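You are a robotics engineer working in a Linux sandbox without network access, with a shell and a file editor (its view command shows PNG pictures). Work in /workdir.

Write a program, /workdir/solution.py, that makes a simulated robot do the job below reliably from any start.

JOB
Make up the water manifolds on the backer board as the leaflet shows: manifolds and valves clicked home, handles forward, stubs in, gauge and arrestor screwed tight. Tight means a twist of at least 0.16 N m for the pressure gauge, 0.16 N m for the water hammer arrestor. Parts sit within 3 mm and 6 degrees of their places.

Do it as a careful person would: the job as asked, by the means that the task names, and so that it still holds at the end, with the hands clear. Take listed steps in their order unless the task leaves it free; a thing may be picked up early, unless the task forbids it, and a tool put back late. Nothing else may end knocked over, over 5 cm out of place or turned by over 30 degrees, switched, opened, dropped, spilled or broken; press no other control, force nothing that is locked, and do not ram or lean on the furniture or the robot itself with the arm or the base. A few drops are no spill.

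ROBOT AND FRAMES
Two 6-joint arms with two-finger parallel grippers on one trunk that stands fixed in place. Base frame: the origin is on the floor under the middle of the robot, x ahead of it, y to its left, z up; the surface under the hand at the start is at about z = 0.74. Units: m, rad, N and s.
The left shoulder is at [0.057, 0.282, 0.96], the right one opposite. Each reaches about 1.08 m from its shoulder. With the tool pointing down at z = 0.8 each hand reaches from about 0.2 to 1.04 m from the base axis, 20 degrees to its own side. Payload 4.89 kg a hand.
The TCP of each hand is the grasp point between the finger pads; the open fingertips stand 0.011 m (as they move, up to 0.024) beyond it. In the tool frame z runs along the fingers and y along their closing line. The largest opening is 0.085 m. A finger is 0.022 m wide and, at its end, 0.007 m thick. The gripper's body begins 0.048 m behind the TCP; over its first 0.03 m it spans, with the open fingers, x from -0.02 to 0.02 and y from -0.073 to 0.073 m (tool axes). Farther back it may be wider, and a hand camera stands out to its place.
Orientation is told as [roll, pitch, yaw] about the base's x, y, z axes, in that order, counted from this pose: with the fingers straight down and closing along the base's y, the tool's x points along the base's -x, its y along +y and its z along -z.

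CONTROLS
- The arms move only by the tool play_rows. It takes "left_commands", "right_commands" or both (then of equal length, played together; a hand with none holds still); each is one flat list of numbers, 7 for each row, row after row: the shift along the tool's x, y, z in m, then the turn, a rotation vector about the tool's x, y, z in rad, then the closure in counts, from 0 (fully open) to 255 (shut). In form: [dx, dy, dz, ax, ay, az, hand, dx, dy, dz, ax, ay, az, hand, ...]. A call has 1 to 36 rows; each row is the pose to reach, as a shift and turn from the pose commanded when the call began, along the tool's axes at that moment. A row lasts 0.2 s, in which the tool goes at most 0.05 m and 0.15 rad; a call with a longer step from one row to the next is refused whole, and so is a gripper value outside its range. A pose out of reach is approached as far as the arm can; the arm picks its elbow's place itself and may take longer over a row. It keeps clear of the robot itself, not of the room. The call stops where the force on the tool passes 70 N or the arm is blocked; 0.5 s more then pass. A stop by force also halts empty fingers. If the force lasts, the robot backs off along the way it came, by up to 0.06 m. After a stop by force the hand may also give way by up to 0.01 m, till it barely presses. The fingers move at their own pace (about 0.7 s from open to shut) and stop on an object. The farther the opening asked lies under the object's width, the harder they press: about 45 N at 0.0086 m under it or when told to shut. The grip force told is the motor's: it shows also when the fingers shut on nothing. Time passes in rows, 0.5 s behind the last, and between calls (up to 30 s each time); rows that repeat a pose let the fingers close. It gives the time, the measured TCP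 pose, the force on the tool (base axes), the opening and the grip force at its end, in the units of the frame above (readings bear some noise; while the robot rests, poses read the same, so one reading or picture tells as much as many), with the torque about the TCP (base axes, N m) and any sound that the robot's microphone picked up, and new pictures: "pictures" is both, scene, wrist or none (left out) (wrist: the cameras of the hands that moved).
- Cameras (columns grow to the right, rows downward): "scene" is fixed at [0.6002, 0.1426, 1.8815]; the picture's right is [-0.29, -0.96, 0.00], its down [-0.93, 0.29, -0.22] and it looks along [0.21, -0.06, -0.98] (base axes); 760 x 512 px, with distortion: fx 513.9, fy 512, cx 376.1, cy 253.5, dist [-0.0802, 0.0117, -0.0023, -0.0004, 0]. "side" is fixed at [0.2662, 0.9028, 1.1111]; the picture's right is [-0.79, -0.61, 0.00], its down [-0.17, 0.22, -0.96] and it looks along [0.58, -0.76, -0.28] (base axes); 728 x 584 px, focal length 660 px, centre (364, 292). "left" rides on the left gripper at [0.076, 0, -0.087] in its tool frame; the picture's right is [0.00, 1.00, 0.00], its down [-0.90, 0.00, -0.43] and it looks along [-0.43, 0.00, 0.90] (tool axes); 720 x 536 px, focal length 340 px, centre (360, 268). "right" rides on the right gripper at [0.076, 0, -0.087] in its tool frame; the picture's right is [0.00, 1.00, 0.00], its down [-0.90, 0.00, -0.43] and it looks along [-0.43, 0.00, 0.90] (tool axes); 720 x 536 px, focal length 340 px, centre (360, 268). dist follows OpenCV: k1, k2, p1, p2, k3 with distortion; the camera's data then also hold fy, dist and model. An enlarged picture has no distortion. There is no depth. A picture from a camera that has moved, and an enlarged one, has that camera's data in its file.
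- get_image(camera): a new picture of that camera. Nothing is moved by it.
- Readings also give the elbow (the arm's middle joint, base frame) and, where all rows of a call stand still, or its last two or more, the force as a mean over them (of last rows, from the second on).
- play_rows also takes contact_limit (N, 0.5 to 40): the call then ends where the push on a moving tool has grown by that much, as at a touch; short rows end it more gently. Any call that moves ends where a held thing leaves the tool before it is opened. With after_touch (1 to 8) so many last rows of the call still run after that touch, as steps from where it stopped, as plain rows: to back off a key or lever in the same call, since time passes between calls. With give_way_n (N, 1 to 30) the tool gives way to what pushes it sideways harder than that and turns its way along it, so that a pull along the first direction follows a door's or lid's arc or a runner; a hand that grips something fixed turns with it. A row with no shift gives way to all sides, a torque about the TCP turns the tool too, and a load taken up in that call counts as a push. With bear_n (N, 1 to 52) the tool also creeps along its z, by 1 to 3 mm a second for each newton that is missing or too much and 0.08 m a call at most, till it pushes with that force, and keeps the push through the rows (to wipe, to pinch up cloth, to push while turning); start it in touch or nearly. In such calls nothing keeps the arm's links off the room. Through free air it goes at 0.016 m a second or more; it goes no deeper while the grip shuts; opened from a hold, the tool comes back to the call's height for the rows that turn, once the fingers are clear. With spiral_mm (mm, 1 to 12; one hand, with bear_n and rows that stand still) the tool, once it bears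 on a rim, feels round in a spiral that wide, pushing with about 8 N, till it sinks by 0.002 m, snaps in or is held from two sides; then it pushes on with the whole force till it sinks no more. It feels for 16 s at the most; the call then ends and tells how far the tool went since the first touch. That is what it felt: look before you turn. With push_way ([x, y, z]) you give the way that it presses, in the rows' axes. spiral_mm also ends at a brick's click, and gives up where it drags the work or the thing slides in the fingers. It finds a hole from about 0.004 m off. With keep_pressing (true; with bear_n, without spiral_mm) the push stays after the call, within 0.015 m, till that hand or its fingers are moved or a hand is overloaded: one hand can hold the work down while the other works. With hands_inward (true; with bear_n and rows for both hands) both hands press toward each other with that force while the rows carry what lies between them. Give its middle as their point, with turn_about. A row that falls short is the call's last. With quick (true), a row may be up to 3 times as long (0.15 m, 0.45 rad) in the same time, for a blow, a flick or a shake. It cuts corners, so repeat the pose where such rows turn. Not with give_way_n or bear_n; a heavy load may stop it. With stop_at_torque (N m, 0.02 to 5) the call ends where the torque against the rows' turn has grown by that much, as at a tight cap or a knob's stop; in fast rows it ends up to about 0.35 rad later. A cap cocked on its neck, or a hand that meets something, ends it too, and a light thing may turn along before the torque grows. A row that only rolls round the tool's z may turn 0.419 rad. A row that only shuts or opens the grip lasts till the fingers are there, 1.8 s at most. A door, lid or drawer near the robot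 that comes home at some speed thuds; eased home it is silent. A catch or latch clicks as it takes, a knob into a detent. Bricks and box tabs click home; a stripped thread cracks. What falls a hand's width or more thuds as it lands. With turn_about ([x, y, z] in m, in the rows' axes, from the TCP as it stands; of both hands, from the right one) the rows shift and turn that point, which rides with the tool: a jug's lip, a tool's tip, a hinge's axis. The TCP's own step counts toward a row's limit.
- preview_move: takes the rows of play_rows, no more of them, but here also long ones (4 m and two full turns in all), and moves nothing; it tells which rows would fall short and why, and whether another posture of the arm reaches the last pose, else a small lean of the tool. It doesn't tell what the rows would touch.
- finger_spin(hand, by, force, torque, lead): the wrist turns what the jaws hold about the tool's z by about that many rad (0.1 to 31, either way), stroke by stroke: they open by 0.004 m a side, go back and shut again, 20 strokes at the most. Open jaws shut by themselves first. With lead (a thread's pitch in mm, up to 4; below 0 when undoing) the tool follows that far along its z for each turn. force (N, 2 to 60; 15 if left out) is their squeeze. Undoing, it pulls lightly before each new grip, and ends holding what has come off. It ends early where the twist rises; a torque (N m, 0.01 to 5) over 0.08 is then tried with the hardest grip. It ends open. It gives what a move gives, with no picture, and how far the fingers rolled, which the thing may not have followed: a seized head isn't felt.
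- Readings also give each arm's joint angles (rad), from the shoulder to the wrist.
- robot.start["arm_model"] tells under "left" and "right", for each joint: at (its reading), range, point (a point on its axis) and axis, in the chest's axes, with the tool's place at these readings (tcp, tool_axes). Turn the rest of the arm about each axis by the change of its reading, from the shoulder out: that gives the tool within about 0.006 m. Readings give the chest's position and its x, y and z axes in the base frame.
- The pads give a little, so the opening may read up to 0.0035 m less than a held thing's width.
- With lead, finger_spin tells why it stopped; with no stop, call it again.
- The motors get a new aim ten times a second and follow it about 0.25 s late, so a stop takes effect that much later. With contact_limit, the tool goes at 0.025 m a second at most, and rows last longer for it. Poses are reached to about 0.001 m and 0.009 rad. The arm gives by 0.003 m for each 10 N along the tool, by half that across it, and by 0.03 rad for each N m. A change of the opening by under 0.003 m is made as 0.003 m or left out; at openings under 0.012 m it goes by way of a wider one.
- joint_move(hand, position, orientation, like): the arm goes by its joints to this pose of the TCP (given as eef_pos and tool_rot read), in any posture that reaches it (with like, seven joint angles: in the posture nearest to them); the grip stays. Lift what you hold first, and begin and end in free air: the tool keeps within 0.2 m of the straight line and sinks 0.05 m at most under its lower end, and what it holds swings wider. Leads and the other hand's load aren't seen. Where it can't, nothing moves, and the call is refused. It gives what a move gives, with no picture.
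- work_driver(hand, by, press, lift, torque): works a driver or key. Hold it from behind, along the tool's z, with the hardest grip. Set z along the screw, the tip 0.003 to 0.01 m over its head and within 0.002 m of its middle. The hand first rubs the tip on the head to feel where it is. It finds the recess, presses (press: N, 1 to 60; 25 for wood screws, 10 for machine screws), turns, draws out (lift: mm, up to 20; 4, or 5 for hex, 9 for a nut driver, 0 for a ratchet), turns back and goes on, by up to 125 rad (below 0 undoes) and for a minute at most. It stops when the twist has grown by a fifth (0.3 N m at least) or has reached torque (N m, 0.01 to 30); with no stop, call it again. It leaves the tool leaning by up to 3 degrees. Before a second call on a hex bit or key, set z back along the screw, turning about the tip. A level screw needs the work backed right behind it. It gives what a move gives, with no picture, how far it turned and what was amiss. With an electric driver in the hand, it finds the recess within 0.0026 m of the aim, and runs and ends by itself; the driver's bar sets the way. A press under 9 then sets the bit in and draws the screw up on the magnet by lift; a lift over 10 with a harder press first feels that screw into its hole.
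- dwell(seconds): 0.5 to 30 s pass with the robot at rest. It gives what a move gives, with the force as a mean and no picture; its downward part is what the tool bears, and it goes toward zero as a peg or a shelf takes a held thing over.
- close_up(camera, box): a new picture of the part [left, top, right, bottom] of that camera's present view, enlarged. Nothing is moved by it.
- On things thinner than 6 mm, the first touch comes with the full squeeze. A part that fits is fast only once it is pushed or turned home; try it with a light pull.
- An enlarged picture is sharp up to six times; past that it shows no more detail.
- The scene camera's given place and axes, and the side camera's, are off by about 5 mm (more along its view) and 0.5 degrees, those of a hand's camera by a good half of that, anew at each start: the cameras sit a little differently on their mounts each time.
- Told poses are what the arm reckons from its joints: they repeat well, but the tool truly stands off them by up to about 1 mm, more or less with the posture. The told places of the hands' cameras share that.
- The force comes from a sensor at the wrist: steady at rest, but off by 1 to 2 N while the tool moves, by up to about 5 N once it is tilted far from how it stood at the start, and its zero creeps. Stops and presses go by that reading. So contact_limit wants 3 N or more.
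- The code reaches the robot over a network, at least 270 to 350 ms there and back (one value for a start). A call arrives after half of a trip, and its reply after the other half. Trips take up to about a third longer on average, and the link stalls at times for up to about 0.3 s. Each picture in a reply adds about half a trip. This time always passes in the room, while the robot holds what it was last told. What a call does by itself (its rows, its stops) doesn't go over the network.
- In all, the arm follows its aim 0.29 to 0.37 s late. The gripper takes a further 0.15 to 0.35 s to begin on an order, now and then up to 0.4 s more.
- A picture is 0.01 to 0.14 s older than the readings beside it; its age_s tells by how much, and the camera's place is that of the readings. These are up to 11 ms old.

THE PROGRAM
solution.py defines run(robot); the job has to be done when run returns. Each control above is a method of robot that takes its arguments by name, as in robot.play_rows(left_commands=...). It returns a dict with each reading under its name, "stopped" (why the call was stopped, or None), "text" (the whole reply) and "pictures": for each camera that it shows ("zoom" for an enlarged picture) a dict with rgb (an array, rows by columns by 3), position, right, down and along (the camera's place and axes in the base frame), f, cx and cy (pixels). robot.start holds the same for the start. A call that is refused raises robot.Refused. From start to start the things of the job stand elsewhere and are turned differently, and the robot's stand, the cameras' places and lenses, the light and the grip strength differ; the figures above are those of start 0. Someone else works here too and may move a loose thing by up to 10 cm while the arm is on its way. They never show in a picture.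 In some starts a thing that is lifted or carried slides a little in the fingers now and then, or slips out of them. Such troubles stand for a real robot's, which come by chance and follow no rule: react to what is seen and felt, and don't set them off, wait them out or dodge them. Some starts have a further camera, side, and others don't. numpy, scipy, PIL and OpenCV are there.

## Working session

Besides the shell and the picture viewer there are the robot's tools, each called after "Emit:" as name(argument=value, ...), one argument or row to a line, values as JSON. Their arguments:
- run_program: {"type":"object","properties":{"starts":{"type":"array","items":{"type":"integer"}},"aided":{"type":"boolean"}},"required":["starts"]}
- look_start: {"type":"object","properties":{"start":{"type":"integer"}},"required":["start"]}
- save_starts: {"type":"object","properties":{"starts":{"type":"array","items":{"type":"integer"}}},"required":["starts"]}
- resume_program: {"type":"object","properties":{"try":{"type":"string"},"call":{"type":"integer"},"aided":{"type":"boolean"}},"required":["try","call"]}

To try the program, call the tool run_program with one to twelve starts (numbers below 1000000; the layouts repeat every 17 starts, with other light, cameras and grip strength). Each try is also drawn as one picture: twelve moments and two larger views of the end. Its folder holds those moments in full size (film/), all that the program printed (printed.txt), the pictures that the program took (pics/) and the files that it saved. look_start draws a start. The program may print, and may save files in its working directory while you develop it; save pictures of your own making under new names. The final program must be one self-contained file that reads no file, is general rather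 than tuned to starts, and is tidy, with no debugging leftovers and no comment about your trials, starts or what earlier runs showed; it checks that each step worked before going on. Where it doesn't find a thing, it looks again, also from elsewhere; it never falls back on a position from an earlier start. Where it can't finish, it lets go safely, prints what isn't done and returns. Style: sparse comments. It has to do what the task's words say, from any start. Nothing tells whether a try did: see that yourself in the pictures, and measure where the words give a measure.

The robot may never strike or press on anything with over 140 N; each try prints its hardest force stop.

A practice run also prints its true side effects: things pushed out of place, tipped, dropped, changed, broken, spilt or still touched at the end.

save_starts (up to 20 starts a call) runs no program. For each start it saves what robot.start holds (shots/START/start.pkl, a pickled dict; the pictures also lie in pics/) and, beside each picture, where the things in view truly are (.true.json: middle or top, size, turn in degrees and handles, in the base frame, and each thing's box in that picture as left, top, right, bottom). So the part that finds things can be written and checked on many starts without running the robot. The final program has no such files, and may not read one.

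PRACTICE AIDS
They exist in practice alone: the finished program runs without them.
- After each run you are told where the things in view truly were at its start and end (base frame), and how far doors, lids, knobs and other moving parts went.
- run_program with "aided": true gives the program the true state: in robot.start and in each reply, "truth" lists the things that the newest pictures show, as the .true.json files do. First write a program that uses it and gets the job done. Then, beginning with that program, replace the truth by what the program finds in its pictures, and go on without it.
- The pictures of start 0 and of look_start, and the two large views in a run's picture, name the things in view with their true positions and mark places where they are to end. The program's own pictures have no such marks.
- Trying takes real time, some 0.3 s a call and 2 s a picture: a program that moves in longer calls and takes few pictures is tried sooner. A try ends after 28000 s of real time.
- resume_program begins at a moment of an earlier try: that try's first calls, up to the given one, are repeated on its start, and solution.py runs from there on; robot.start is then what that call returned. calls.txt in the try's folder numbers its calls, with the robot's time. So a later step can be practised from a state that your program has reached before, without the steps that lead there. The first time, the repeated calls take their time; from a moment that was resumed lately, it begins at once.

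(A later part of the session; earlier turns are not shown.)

```bash
cd /workdir && wc -l src/* && ls tools tmp keep && ls runs 2>/dev/null | tail -5; ls
```

```text
   103 src/a_geom.py
   190 src/b_shapes.py
   285 src/c_vision.py
   161 src/d_arm.py
   240 src/e_things.py
    98 src/f_terrain.py
   370 src/g_bench.py
   252 src/h_plan.py
   138 src/i_hands.py
   305 src/j_job.py
  2142 total
keep:
015_3
015_5
src_0030
src_0210
src_0230
src_0410
src_2135
tidy_a.py

tmp:
a.png
a.txt
b.png
b.txt
col.py
d_arr.png
d_gauge.png
d_hot.png
d_valve.png
dims.pkl
e.py
e1.py
fail.pkl
fallen26.pkl
lay0.pkl
lay1.pkl
lay10.pkl
lay11.pkl
lay12.pkl
lay13.pkl
lay14.pkl
lay15.pkl
lay16.pkl
lay2.pkl
lay3.pkl
lay4.pkl
lay5.pkl
lay6.pkl
lay7.pkl
lay8.pkl
lay9.pkl
m.jpg
m.png
m0.png
m1.png
m2.png
o.png
o1
o1.txt
o2
o2.txt
s55.pkl
t1.py
t10.py
t11.py
t12.py
t13.py
t14.py
t15.py
t16.py
t17.py
t18.py
t19.py
t2.py
t20.py
t21.py
t22.py
t23.py
t3.py
t4.py
t5.py
t6.py
t7.py
t8.py
t9.py
u1.py
u2.py
u3.py
u4.py
u5.py
u6.py
v1.py
v2.py
v3.py
v4.py
w1.py
w2.py
w2a.txt
w2b.txt
w3.py
w4.py
w5.py
w6.py
w7.py
w8.py
w9.py

tools:
dbg.py
dry.py
ed.py
env.py
fake.py
mont.py
rec.py
rep.sh
settle.py
sheet.py
tidy.py
truth.py
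util.py
024_start53
024_start54
024_start55
024_start56
024_start57
__pycache__
exp
keep
mk
pics
runs
shots
solution.py
src
start0
tmp
tools
```

```bash
cd /workdir && cat src/a_geom.py src/b_shapes.py
```

```text
"""Makes up the water supply board: manifolds, gauge and arrestor, valves, pipe stubs."""
import collections
import functools
import itertools

import cv2
import numpy as np
from scipy import ndimage
from scipy.spatial import ConvexHull
from scipy.spatial.transform import Rotation

MM = 0.001
DEG = np.pi / 180
EX, EY, EZ = np.eye(3)
DOWN = np.diag([-1.0, 1.0, -1.0, 1.0])
inv = np.linalg.inv
norm = np.linalg.norm


class Setback(Exception):
    """A step did not work; it may be tried again."""


class Stuck(Setback):
    """A step cannot be done as things stand."""


class Blocked(Setback):
    """A hand cannot get to where it is wanted."""


class Lost(Setback):
    """A thing is not where it should be."""

    def __init__(self, thing, how='is not where it was'):
        super().__init__(f'the {thing.name} {how}')
        self.thing, self.place = thing, thing.middle


# ---------------------------------------------------------------- poses

def unit(v):
    v = np.asarray(v, float)
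    return v / np.maximum(norm(v, axis=-1, keepdims=True), 1e-12)


def pose(axes, place):
    axes, place = np.asarray(axes, float), np.asarray(place, float)
    T = np.zeros(np.broadcast_shapes(axes.shape[:-2], place.shape[:-1]) + (4, 4))
    T[..., :3, :3], T[..., :3, 3], T[..., 3, 3] = axes, place, 1
    return T


def shift(v):
    return pose(np.eye(3), v)


def spin(vector):
    vector = np.asarray(vector, float)
    axes = Rotation.from_rotvec(vector.reshape(-1, 3)).as_matrix()
    return pose(axes.reshape(vector.shape[:-1] + (3, 3)), np.zeros(3))


def turn(axis, angle):
    return spin(np.multiply.outer(angle, axis))


def rotvec(T):
    return Rotation.from_matrix(T[..., :3, :3]).as_rotvec()


def apply(T, points):
    points = np.asarray(points, float)
    if points.ndim == 1:
        return T[..., :3, :3] @ points + T[..., :3, 3]
    return points @ np.swapaxes(T[..., :3, :3], -1, -2) + T[..., None, :3, 3]


def about(point, T):
    return shift(point) @ T @ shift(-np.asarray(point))


def swing(a, b):
    """The shortest turn that takes direction a to direction b."""
    axis = np.cross(a, b)
    return spin(unit(axis) * np.arctan2(norm(axis), np.dot(a, b)))


def between(A, B, share):
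    share = np.asarray(share, float)[..., None]
    T = A @ spin(share * rotvec(inv(A) @ B))
    T[..., :3, 3] = A[:3, 3] + share * (B[:3, 3] - A[:3, 3])
    return T


def gap(A, B):
    return norm(A[:3, 3] - B[:3, 3]), norm(rotvec(inv(A) @ B))


def lean(T):
    return np.arccos(np.clip(T[..., 2, 2], -1, 1))


# ---------------------------------------------------------------- shapes (sizes in mm)

WOOD, RED, BLUE, BRASS, COPPER, BLACK, WHITE, UNKNOWN = range(8)


def box(x, y, z, bevel=0.0):
    corners = np.array(list(itertools.product(x, y, z)), float)
    inward = np.sign(corners.mean(0) - corners) * bevel
    return np.vstack([corners + inward * (1 - axis) for axis in np.eye(3)]) * MM


def lathe(*profile, sides=24, at=(0, 0, 0), axis=EZ):
    angle = np.arange(sides) * 2 * np.pi / sides
    rings = [np.c_[r * np.cos(angle), r * np.sin(angle), np.full(sides, z)] for r, z in profile]
    return (apply(swing(EZ, axis), np.vstack(rings)) + at) * MM


BEARINGS = unit(np.array([way for way in itertools.product(range(-2, 3), repeat=3) if 2 in np.abs(way)]))


class Shape:
    """A union of convex solids, with sample points on its faces and edges."""

    def __init__(self, solids, spacing=3):
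        self.stuff = np.array([stuff for _, stuff in solids])
        self.planes, self.balls, corners, edges, faces = [], [], [], [], []
        for k, (points, _) in enumerate(solids):
            hull = ConvexHull(points)
            middle = (points.min(0) + points.max(0)) / 2
            self.planes.append(np.unique(hull.equations.round(7), axis=0))
            self.balls.append((middle, norm(points - middle, axis=1).max()))
            corners.append(points[hull.vertices])
            edges += [(*row, k) for row in self.sample_edges(hull, spacing * MM)]
            faces += [(*row, k) for row in self.sample_faces(hull, spacing * MM)]
        self.solids, self.corners = corners, np.vstack(corners)
        self.middle = (self.corners.min(0) + self.corners.max(0)) / 2
        self.radius = norm(self.corners - self.middle, axis=1).max()
        self.edge_at, self.edge_way, self.edge_sides, self.edge_solid = map(np.array, zip(*edges))
        at, normal, solid = map(np.array, zip(*faces))
        bare = np.random.default_rng(0).permutation(np.flatnonzero(self.distance(at + 0.03 * MM * normal) > 0))
        self.skin, self.skin_normal, self.skin_solid = at[bare], normal[bare], solid[bare]
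        self.skin_stuff = self.stuff[self.skin_solid]

    @staticmethod
    def sample_edges(hull, spacing):
        normals = hull.equations[:, :3]
        for i, k in np.argwhere(hull.neighbors > np.arange(len(normals))[:, None]):
            j = hull.neighbors[i, k]
            if normals[i] @ normals[j] < 0.9999:
                a, b = hull.points[np.delete(hull.simplices[i], k)]
                count = int(norm(b - a) / spacing + 0.65)
                for n in range(count):
                    yield a + (b - a) * (n + 0.5) / count, unit(b - a), normals[[i, j]]

    @staticmethod
    def sample_faces(hull, spacing):
        a, b, c = hull.points[hull.simplices].transpose(1, 0, 2)
        area = np.cumsum(norm(np.cross(b - a, c - a), axis=1)) / 2
        n = np.arange(int(area[-1] / spacing ** 2) + 1) + 0.5
        face = np.searchsorted(area, n / len(n) * area[-1])
        u, v = np.sqrt(n * 0.75488 % 1)[:, None], (n * 0.56984 % 1)[:, None]
        return zip(a[face] * (1 - u) + u * (b[face] * (1 - v) + c[face] * v), hull.equations[face, :3])

    def probes(self):
        """Skin points, 100 for each stuff, and whether the shape leaves them bare towards each bearing."""
        stuffs = [stuff for stuff in np.unique(self.skin_stuff) if stuff != UNKNOWN]
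        index = np.array([np.resize(np.flatnonzero(self.skin_stuff == stuff), 100) for stuff in stuffs])
        bare = [self.shows(self.middle + way, self.skin[index.ravel()]) for way in BEARINGS]
        return index, np.reshape(bare, (-1, *index.shape))

    def shows(self, eye, points):
        """Whether the way from the eye to each point is free of this shape."""
        return self.cast(eye, unit(points - eye))[0] > norm(points - eye, axis=1) - 0.5 * MM

    def distance(self, points):
        return np.min([(points @ p[:, :3].T + p[:, 3]).max(-1) for p in self.planes], axis=0)

    def cast(self, origin, rays):
        """Distance to the first solid along each unit ray, and which solid it is."""
        depth, which = np.full(len(rays), np.inf), np.full(len(rays), -1)
        for k, (planes, (middle, radius)) in enumerate(zip(self.planes, self.balls)):
            to = middle - origin
            near = np.flatnonzero(to @ to - (rays @ to) ** 2 < radius ** 2)
            if len(near):
                slope = rays[near] @ planes[:, :3].T + 1e-12
                t = -(planes[:, :3] @ origin + planes[:, 3]) / slope
                enter, leave = np.where(slope < 0, t, -np.inf).max(1), np.where(slope > 0, t, np.inf).min(1)
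                hit = (enter < leave) & (enter > 0) & (enter < depth[near])
                depth[near[hit]], which[near[hit]] = enter[hit], k
        return depth, which


ROW = {BLUE: 50, RED: -50}
LENGTH = {BLUE: 310, RED: 200}
OUTLETS = {BLUE: (40, 95, 150, 205), RED: (40, 95)}
LEAFLET_LEAN = turn(EX, 62 * DEG)
LEAFLET_INK = ((38, 165, 15, 78), (-145, -65, 25, 55), (-170, -110, 105, 140), (40, 95, 105, 140),
               (-75, -25, 108, 130), (-180, -115, 212, 235), (-85, -20, 220, 240), (-190, 110, 283, 300))
LEAFLET_BLANK = ((-205, -160, 10, 90), (-42, 28, 10, 80), (173, 205, 10, 180), (104, 200, 100, 180),
                 (5, 30, 130, 165), (-75, 30, 72, 84), (120, 200, 280, 302))
INLET_END, CLIP_FLOOR, BOSS_TOP, OUTLET_TOP, STUD_TOP = -155, 26, 34, 56, 46.3


def board_shape():
    solids = [(box((-190, 190), (-95, 95), (0, 18)), WOOD)]
    for colour, y in ROW.items():
        start, end = INLET_END, INLET_END + LENGTH[colour]
        solids.append((box((start + 30, end - 30), (y - 9, y + 9), (17, 18.1)), colour))
        for x, out in ((start, -1), (end, 1)):
            solids.append((box((x - 20 * out, x + 5 * out), (y - 30, y + 30), (17, 26), 0.6), BLACK))
            solids.append((box((x + out, x + 5 * out), (y - 18, y + 18), (25, 32), 0.6), BLACK))
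            for s in (-1, 1):
                solids.append((box((x - 19 * out, x - 3 * out), (y + 15.5 * s, y + 19 * s), (25, 40)), BLACK))
    return Shape(solids, 6)


def manifold_shape(colour):
    """x runs from the body's inlet end, z from its underside."""
    length = LENGTH[colour]
    solids = [(box((0, length), (-13, 13), (0, 26), 1.6), BRASS),
              (box((length - 80, length - 51), (-13.1, 13.1), (4, 26.1)), colour),
              (lathe((8, -1), (8, 20.6), (6.6, 22), at=(0, 0, 13), axis=-EX), COPPER),
              (lathe((5.7, 33), (5.7, 44.8), (4.7, STUD_TOP), at=(length - 30, 0, 0)), BRASS)]
    for x in OUTLETS[colour]:
        solids.append((lathe((8, 33), (8, 54.6), (6.6, OUTLET_TOP), at=(x, 0, 0)), COPPER))
    for x in (*OUTLETS[colour], length - 30):
        boss = lathe((11.6, 25), (11.6, BOSS_TOP - 1), (10.6, BOSS_TOP), sides=6)
        solids.append((boss[:, [1, 0, 2]] + x * MM * EX, BRASS))
    return Shape(solids, 4)


def valve_shape(colour):
    """The handle is on the side of -y. Both ends look alike, but only the lower one clicks on."""
    solids = [(lathe((12.5, -11.5), (12.5, 11.5)), BRASS),
              (lathe((5, 10), (5, 22), axis=-EY), BRASS),
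              (box((-17, 17), (-28.5, -21), (-5.7, 5.7), 3), colour)]
    for s in (-1, 1):
        solids.append((lathe((13.5, 11 * s), (13.5, 32 * s)), colour))
        solids.append((lathe((8.3, 31 * s), (8.3, 32.05 * s)), UNKNOWN))
    return Shape(solids)


def stub_shape(colour, foot=-45):
    return Shape([(lathe((8, foot), (8, 45)), colour), (lathe((5.8, foot - 0.05), (5.8, 45.05)), colour)])


def gauge_shape():
    return Shape([(lathe((12.1, 0), (12.1, 14), sides=6), BRASS),
                  (lathe((7, 13), (7, 23)), BRASS),
                  (lathe((20.4, 22), (21.6, 23.2), (21.6, 40.6), (20.4, 41.8)), BLACK),
                  (lathe((19.2, 41), (19.2, 42)), WHITE)])


def arrestor_shape():
    return Shape([(lathe((12.15, 0), (12.15, 14.2), sides=6), BRASS),
                  (lathe((10.2, 14.2), (14.15, 24.8), (14.15, 76.2), (10, 84.3)), COPPER)])


def leaflet_shape():
    """The sheet with the prop behind it; y points away from the reader."""
    sheet = apply(LEAFLET_LEAN, box((-212, 212), (0, 310), (-3, 0)))
    return Shape([(np.vstack([sheet, sheet * [1, 1, 0]]), UNKNOWN)], 15)


def fingertip(width):
    """How far the fingertips stand beyond the TCP at this opening."""
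    return np.sqrt(0.05715 ** 2 - (width / 2 - 0.005) ** 2) - 0.0327


@functools.cache
def gripper_shape(width):
    tip, half = fingertip(width * MM) / MM, width / 2
    knuckle = (54 + 0.1 * width, -63 - 0.27 * width)
    solids = [box((-20, 20), (-42, 42), (-100, -60)), box((-20, 20), (-22, 22), (-62, -48)),
              lathe((38, -190), (38, -98), sides=12), box((-56, -28), (-18, 18), (-120, -81)),
              box((62, 96), (-18, 18), (-116, -80)), box((36, 64), (-8, 8), (-124, -100))]
    for s in (-1, 1):
        def block(x, y0, y1, z0, z1):
            return box((-x, x), (s * y0, s * y1), (z0, z1))
        heel = block(14, half + 19, half + 32, tip - 57, tip - 44)
        hinge = block(19.5, half + 1, half + 14, tip - 51, tip - 38)
        solids += [np.vstack([block(8.5, half, half + 7, tip - 1, tip), block(11, half, half + 7, tip - 38, tip - 2.5),
                              block(8, half, half + 13.5, tip - 38, tip - 6)]),
                   np.vstack([hinge, heel]),
                   np.vstack([hinge, block(19.5, 6, 20, -84, -70)]),
                   np.vstack([heel, block(14, knuckle[0] - 6, knuckle[0] + 11, knuckle[1] - 6, knuckle[1] + 6)])]
    return Shape([(points, BLACK) for points in solids], 4)
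```

```bash
cd /workdir && cat src/c_vision.py
```

```text
# ---------------------------------------------------------------- seeing

def ramp(x, low, high):
    return np.clip((x - low) / (high - low), 0, 1)


def camera_pose(picture):
    axes = np.array([picture[k] for k in ('right', 'down', 'along')]).T
    return pose(Rotation.from_matrix(axes).as_matrix(), picture['position'])


def stitched(pictures, directions, f):
    """One picture from enlargements of a fixed camera; later ones cover earlier ones."""
    low, high = directions.min(0) * f, directions.max(0) * f
    size = (high - low).astype(int)
    rgb, seen = np.zeros((*size[::-1], 3), np.uint8), np.zeros(size[::-1], np.uint8)
    for picture in pictures:
        k = f / picture['f']
        warp = np.c_[k * np.eye(2), -low - 0.5 - k * (np.array([picture['cx'], picture['cy']]) - 0.5)]
        cv2.warpAffine(picture['rgb'], warp, size, rgb, borderMode=cv2.BORDER_TRANSPARENT)
        cv2.warpAffine(np.ones(picture['rgb'].shape[:2], np.uint8), warp, size, seen, borderMode=cv2.BORDER_TRANSPARENT)
    return {**pictures[0], 'rgb': rgb, 'seen': seen, 'f': f, 'cx': -low[0], 'cy': -low[1]}


class View:
    """One undistorted picture. Colours are judged against the bench's tint in that camera."""

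    def __init__(self, picture, tint, mount):
        self.told = camera_pose(picture)
        self.frame = self.told @ mount
        self.f, self.centre, self.tint = picture['f'], np.array([picture['cx'], picture['cy']]) - 0.5, tint
        self.levels = [picture['rgb'].astype(np.float32)]
        for _ in range(4):
            self.levels.append(cv2.pyrDown(self.levels[-1]))
        self.levels[0] = cv2.GaussianBlur(self.levels[0], (0, 0), 0.7)
        self.size = np.array(picture['rgb'].shape[1::-1])
        self.seen = picture.get('seen', np.ones(self.size[::-1], np.uint8))
        self.blockers = []

    @property
    def eye(self):
        return self.frame[:3, 3]

    def project(self, points):
        local = (points - self.eye) @ self.frame[:3, :3]
        return local[..., :2] / np.maximum(local[..., 2:], 1e-3) * self.f + self.centre

    def holds(self, uv, margin=1):
        inside = np.clip(uv, margin, self.size - 1 - margin)
        return (inside == uv).all(-1) & (self.seen[inside[..., 1].astype(int), inside[..., 0].astype(int)] > 0)

    def at_height(self, uv, z):
        rays = np.c_[(uv - self.centre) / self.f, np.ones(len(uv))] @ self.frame[:3, :3].T
        return self.eye + rays * (z - self.eye[2]) / np.minimum(rays[:, 2:], -1e-3)

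    def pixel(self, point):
        return max((point - self.eye) @ self.frame[:3, 2], 0.03) / self.f

    def level(self, point, size):
        return int(np.clip(np.log2(size / self.pixel(point)) + 0.3, 0, 4))

    def colours(self, uv, level=0):
        return cv2.remap(self.levels[level], (uv / 2 ** level).astype(np.float32), None, cv2.INTER_LINEAR,
                         borderMode=cv2.BORDER_REPLICATE)

    def likeness(self, rgb):
        """How much each colour looks like each stuff, from 0 to 1."""
        r, g, b = np.moveaxis(np.log((rgb + 4) / (self.tint + 4)).astype(np.float32), -1, 0)
        hue, strength = np.degrees(np.arctan2(b - g, r - g)), np.hypot(b - g, r - g)
        light = np.exp(np.maximum(np.maximum(r, g), b - 0.2))
        lit, glare = ramp(rgb.max(-1), 12, 28), ramp(rgb[..., :2].min(-1), 235, 250)
        pale = ramp(rgb.max(-1), 150, 240) * (1 + 1.5 * ramp(self.tint[0], 225, 250) * (1 - glare))
        red = ramp(hue, -25, -13) * ramp(hue, 55, 35) * ramp(r - g + 0.09 * pale, 0.16, 0.32) * lit
        blue = ramp(b - r + 0.08 * pale, 0.45, 0.65) * lit
        copper = ramp(hue, -68, -56) * ramp(hue, -11, -23) * ramp(strength, 0.17, 0.32) * lit
        brass = ramp(hue, -52, -64) * ramp(g - b + np.maximum(g - r, 0), 0.17, 0.36) * lit
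        plain = 1 - np.maximum(np.maximum(red, blue), np.maximum(copper, brass))
        black = ramp(light, 0.78, 0.5) * plain
        bright = ramp(rgb[..., 2], *np.minimum(self.tint[2] * np.array([1.1, 1.4]), [215, 245]))
        white = np.maximum(bright, 0.5 * ramp(b - r, 0.15, 0.3) * ramp(light, 0.3, 0.5)) * plain
        red, blue, brass, copper = np.maximum([red, blue, brass, np.maximum(copper, 0.5 * red)], 0.5 * glare)
        return np.stack([plain - black, red, blue, brass, copper, black, white, np.zeros_like(red)], axis=-1)

    def hidden(self, points, blockers):
        covered = np.zeros(len(points), bool)
        for shape, T in [*self.blockers, *blockers]:
            eye, local = apply(inv(T), self.eye), apply(inv(T), points)
            to = shape.middle - eye
            if (to @ to - (unit(local - eye) @ to) ** 2 < shape.radius ** 2).any():
                covered |= ~shape.shows(eye, local)
        return covered


class StuffMap:
    """A coarse map of a view's stuffs, less those that known things account for."""

    def __init__(self, view, near, known=(), size=1.5 * MM):
        level = view.level(near, size)
        self.view, self.scale = view, 2 ** level
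        self.map = view.likeness(view.levels[level])
        self.open = view.seen[::self.scale, ::self.scale].copy()
        self.open[[0, -1]] = self.open[:, [0, -1]] = 0
        unexplained = np.ones((UNKNOWN + 1, *self.open.shape), np.uint8)
        for shape, T in view.blockers:
            for corners in shape.solids:
                self.blank(self.open, apply(T, corners))
        for shape, T in known:
            for corners, stuff in zip(shape.solids, shape.stuff):
                if stuff != WOOD:
                    self.blank(self.open if stuff == UNKNOWN else unexplained[stuff], apply(T, corners))
        self.map *= np.moveaxis(unexplained * self.open, 0, -1)

    def blank(self, mask, corners):
        if ((corners - self.view.eye) @ self.view.frame[:3, 2] > 0.01).all():
            uv = (self.view.project(corners) / self.scale).round().astype(np.int32)
            cv2.fillConvexPoly(mask, cv2.convexHull(uv), 0)
            cv2.polylines(mask, [cv2.convexHull(uv)], True, 0, 3)

    def read(self, points, stuff):
        uv = self.view.project(points)
        u, v = np.moveaxis(np.clip(uv / self.scale + 0.5, 0, np.array(self.open.shape[::-1]) - 1).astype(int), -1, 0)
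        return self.map[v, u, stuff], self.open[v, u]

    def score(self, shape, poses, count=40):
        """How well the colours suit each pose: each stuff where it belongs, and not just outside."""
        index, bare = (probes[..., :count] for probes in shape.probes)
        area = np.bincount(shape.skin_stuff)[shape.skin_stuff[index[:, 0]]]
        index = index.ravel()
        stuff, halo = shape.skin_stuff[index], shape.skin[index] + 4 * MM * shape.skin_normal[index]
        outside = (shape.distance(halo) > 3 * MM) & (stuff != WOOD) & (stuff != BLACK)
        scores = []
        for T in np.array_split(poses, len(poses) // 1500 + 1):
            at = apply(T, shape.skin[index])
            facing = (shape.skin_normal[index] @ np.swapaxes(T[:, :3, :3], 1, 2) * unit(self.view.eye - at)).sum(-1)
            like, seen = self.read(at, stuff)
            shown = bare[((apply(inv(T), self.view.eye) - shape.middle) @ BEARINGS.T).argmax(1)]
            weight = np.maximum(facing.reshape(shown.shape) * shown, 1e-6)
            match = (np.where(seen, like, 0.4).reshape(weight.shape) * weight).sum(2) / weight.sum(2)
            share = np.sqrt(weight.sum(2) * area)
            leak = ramp(self.read(apply(T, halo), stuff)[0], 0.5, 1)
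            rim = np.maximum(0.4 - abs(facing), 0) * outside
            scores.append(np.exp((share * np.log(match + 0.02)).sum(1) / share.sum(1))
                          * (1 - 0.8 * (leak * rim).sum(1) / (rim.sum(1) + 1e-6)))
        return np.concatenate(scores)

    def spots(self, stuff, z, pitch, area):
        v, u = np.nonzero(self.map[..., stuff] > 0.55)
        points = self.view.at_height(np.c_[u, v] * self.scale, z)
        points = points[((points[:, :2] > area[0]) & (points[:, :2] < area[1])).all(1)]
        return points[np.unique((points[:, :2] / pitch).round() @ [1, 1e5], return_index=True)[1]]


def nudged(shape, T, twists):
    """Poses turned about the shape's middle and shifted, by twists in base axes."""
    return shift(twists[..., 3:]) @ about(apply(T, shape.middle), spin(twists[..., :3])) @ T


def polish(shape, T, maps, spread, rounds=6, tries=80):
    """Random search for the pose near T that suits the colours best."""
    rng = np.random.default_rng(0)
    for n in range(rounds):
        twists = rng.normal(size=(tries, 6)) * spread * 0.15 ** (n / rounds)
        twists[0] = 0
        poses = nudged(shape, T, twists)
        scores = np.mean([m.score(shape, poses, 100) for m in maps], axis=0)
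        T = poses[scores.argmax()]
    return T, scores.max()


def outline(shape, T, view, blockers, most=450):
    """Visible edge points with their directions along and across, and the stuffs on either side."""
    eye = apply(inv(T), view.eye)
    rays = unit(shape.edge_at - eye)
    front = np.einsum('eki,ei->ek', shape.edge_sides, rays) < 0
    sharp = (shape.edge_sides[:, 0] * shape.edge_sides[:, 1]).sum(1) < 0.6
    keep = (front[:, 0] != front[:, 1]) | (front.all(1) & sharp)
    keep &= (abs((rays * shape.edge_way).sum(1)) < 0.97) & view.holds(view.project(apply(T, shape.edge_at)), 4)
    index = np.random.default_rng(0).permutation(np.flatnonzero(keep))[:2 * most]
    at, way = shape.edge_at[index], shape.edge_way[index]
    across = unit(np.cross(way, rays[index]))
    depth, solid = shape.cast(eye, unit(np.vstack([at + s * 0.3 * MM * across for s in (0, -1, 1)]) - eye))
    solid = solid.reshape(3, -1)[1:].T
    keep = (depth[:len(at)] > norm(at - eye, axis=1) - 0.5 * MM) & (solid == shape.edge_solid[index, None]).any(1)
    at, way, across = apply(T, at), way @ T[:3, :3].T, across @ T[:3, :3].T
    keep &= ~view.hidden(np.vstack([at + s * 1.5 * MM * across for s in (-1, 1)]), blockers).reshape(2, -1).any(0)
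    keep = np.flatnonzero(keep)[:most]
    return at[keep], way[keep], across[keep], np.where(solid < 0, UNKNOWN, shape.stuff[solid])[keep]


def match_edges(shape, T, view, blockers, reach):
    """For each outline point: the plane of the picture's edge, the distance to it, and a weight."""
    at, way, across, stuff = outline(shape, T, view, blockers)
    if not len(at):
        return at, at, np.zeros(0), np.zeros(0)
    step = max(reach / 8, 0.7 * view.pixel(at.mean(0)))
    level, offsets = view.level(at.mean(0), step), np.arange(-12, 13)
    line = at[:, None] + offsets[:, None] * step * across[:, None]
    rgb = np.mean([view.colours(view.project(line + s * min(2 * step, 0.7 * MM) * way[:, None]), level)
                   for s in (-1, 0, 1)], axis=0)
    like, rows = view.likeness(rgb), np.arange(len(at))
    side = like[rows, :, stuff[:, 0]] - like[rows, :, stuff[:, 1]]
    change = np.clip(ndimage.correlate1d(side, [1, 1, 1, 0, 0, 0, -1, -1, -1], axis=1) / 3, 0, 1)
    slope = norm(np.gradient(rgb, axis=1), axis=2)
    contrast = ramp(slope / (ndimage.uniform_filter1d(rgb.mean(2), 7, axis=1) + 30), 0.01, 0.25) ** 0.5
    peak = (slope == ndimage.maximum_filter1d(slope, 3, axis=1)) & (abs(offsets) < 10)
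    merit = peak * contrast * (0.25 + 0.75 * change)
    best = np.clip((merit * np.exp(-offsets ** 2 / 90)).argmax(1), 1, len(offsets) - 2)
    before, here, after = (slope[rows, best + k] for k in (-1, 0, 1))
    fine = np.clip(0.5 * (after - before) / np.maximum(2 * here - before - after, 1e-6), -1, 1)
    normal = unit(np.cross(way, at + ((offsets[best] + fine) * step)[:, None] * across - view.eye))
    return at, normal, ((view.eye - at) * normal).sum(1), merit[rows, best]


def robust_step(jacobian, miss, weight, scale, pull, spread):
    """Least squares with outliers played down and a prior that pulls the step towards `pull`."""
    step = np.zeros(jacobian.shape[1])
    for s in (3, 2, 1.4, 1, 1):
        w = weight / (1 + ((miss - jacobian @ step) / (s * scale)) ** 2) ** 2 / (scale + 0.4 * MM) ** 2
        step = np.linalg.solve(jacobian.T * w @ jacobian + np.diag(spread ** -2.0),
                               jacobian.T * w @ miss + pull / spread ** 2)
    return step


def fit(shape, T, views, spread, blockers, reaches):
    """Draws the shape's outline onto the pictures' edges. Gives the pose and its edge support."""
    first = T
    for reach in np.array(reaches) * MM:
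        middle = apply(T, shape.middle)
        matches = [match_edges(shape, T, view, blockers, reach) for view in views]
        scale = np.concatenate([np.full(len(m[0]), max(reach / 5, view.pixel(middle)))
                                for m, view in zip(matches, views)])
        at, normal, miss, weight = map(np.concatenate, zip(*matches))
        if len(at) < 15:
            return T, 0.0
        jacobian = np.c_[np.cross(at - middle, normal), normal]
        pull = np.r_[rotvec(first @ inv(T)), apply(first, shape.middle) - middle]
        step = robust_step(jacobian, miss, weight, scale, pull, spread)
        T = nudged(shape, T, step)
    return T, np.mean((abs(miss - jacobian @ step) < scale + 0.3 * MM) & (weight > 0.05))


def in_sight(shape, T, view, blockers):
    """Skin points that the view shows, and their share of those that it would show with nothing in the way."""
    at = apply(T, shape.skin)
    index = np.flatnonzero((shape.skin_normal @ T[:3, :3].T * unit(view.eye - at)).sum(1) > 0.3)[:900]
    index = index[shape.shows(apply(inv(T), view.eye), shape.skin[index])]
    shown = view.holds(view.project(at[index])) & ~view.hidden(at[index], blockers)
    return index[shown], shown.sum() / max(len(shown), 1)


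def colour_match(shape, T, views, blockers=()):
    """How far the visible solids have the colours that they should have."""
    found, solids = [], []
    for view in views:
        index = in_sight(shape, T, view, blockers)[0]
        index = index[shape.skin_stuff[index] != UNKNOWN]
        if len(index):
            at = apply(T, shape.skin[index])
            rgb = view.colours(view.project(at[None]), view.level(at[0], 0.7 * MM))[0]
            solids += list(shape.skin_solid[index])
            found += list(view.likeness(rgb)[np.arange(len(index)), shape.skin_stuff[index]])
    if len(solids) < 10:
        return 0.0
    count = np.bincount(solids)
    match = np.bincount(solids, found) / np.maximum(count, 1)
    return np.exp(np.average(np.log(0.12 + 0.88 * match), weights=np.sqrt(count)))


def fit_mount(shape, T, views, mount, blockers=()):
    """Fits the pose of a thing that lies flat together with the error of a hand camera's mount."""
    first, spread = T, np.r_[[0.1] * 3, 0.05, 0.05, 0.1 * MM, [0.4 * DEG] * 3, [3 * MM] * 3]
    for reach in np.array([9, 6, 4, 3, 2, 1.5, 1.5]) * MM:
        middle, rows = apply(T, shape.middle), []
        for view in views:
            at, normal, miss, weight = match_edges(shape, T, view, blockers, reach)
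            local, way = apply(inv(view.frame), at), normal @ view.frame[:3, :3]
            rows.append((np.c_[np.cross(at - middle, normal), normal, -np.cross(local, way), -way], miss, weight))
        pull = np.r_[np.zeros(5), apply(first, shape.middle)[2] - middle[2], -rotvec(mount), -mount[:3, 3]]
        step = robust_step(*map(np.concatenate, zip(*rows)), max(reach / 4, 0.8 * MM), pull, spread)
        T, mount = nudged(shape, T, step[:6]), mount @ shift(step[9:]) @ spin(step[6:9])
        for view in views:
            view.frame = view.told @ mount
    return T, mount
```

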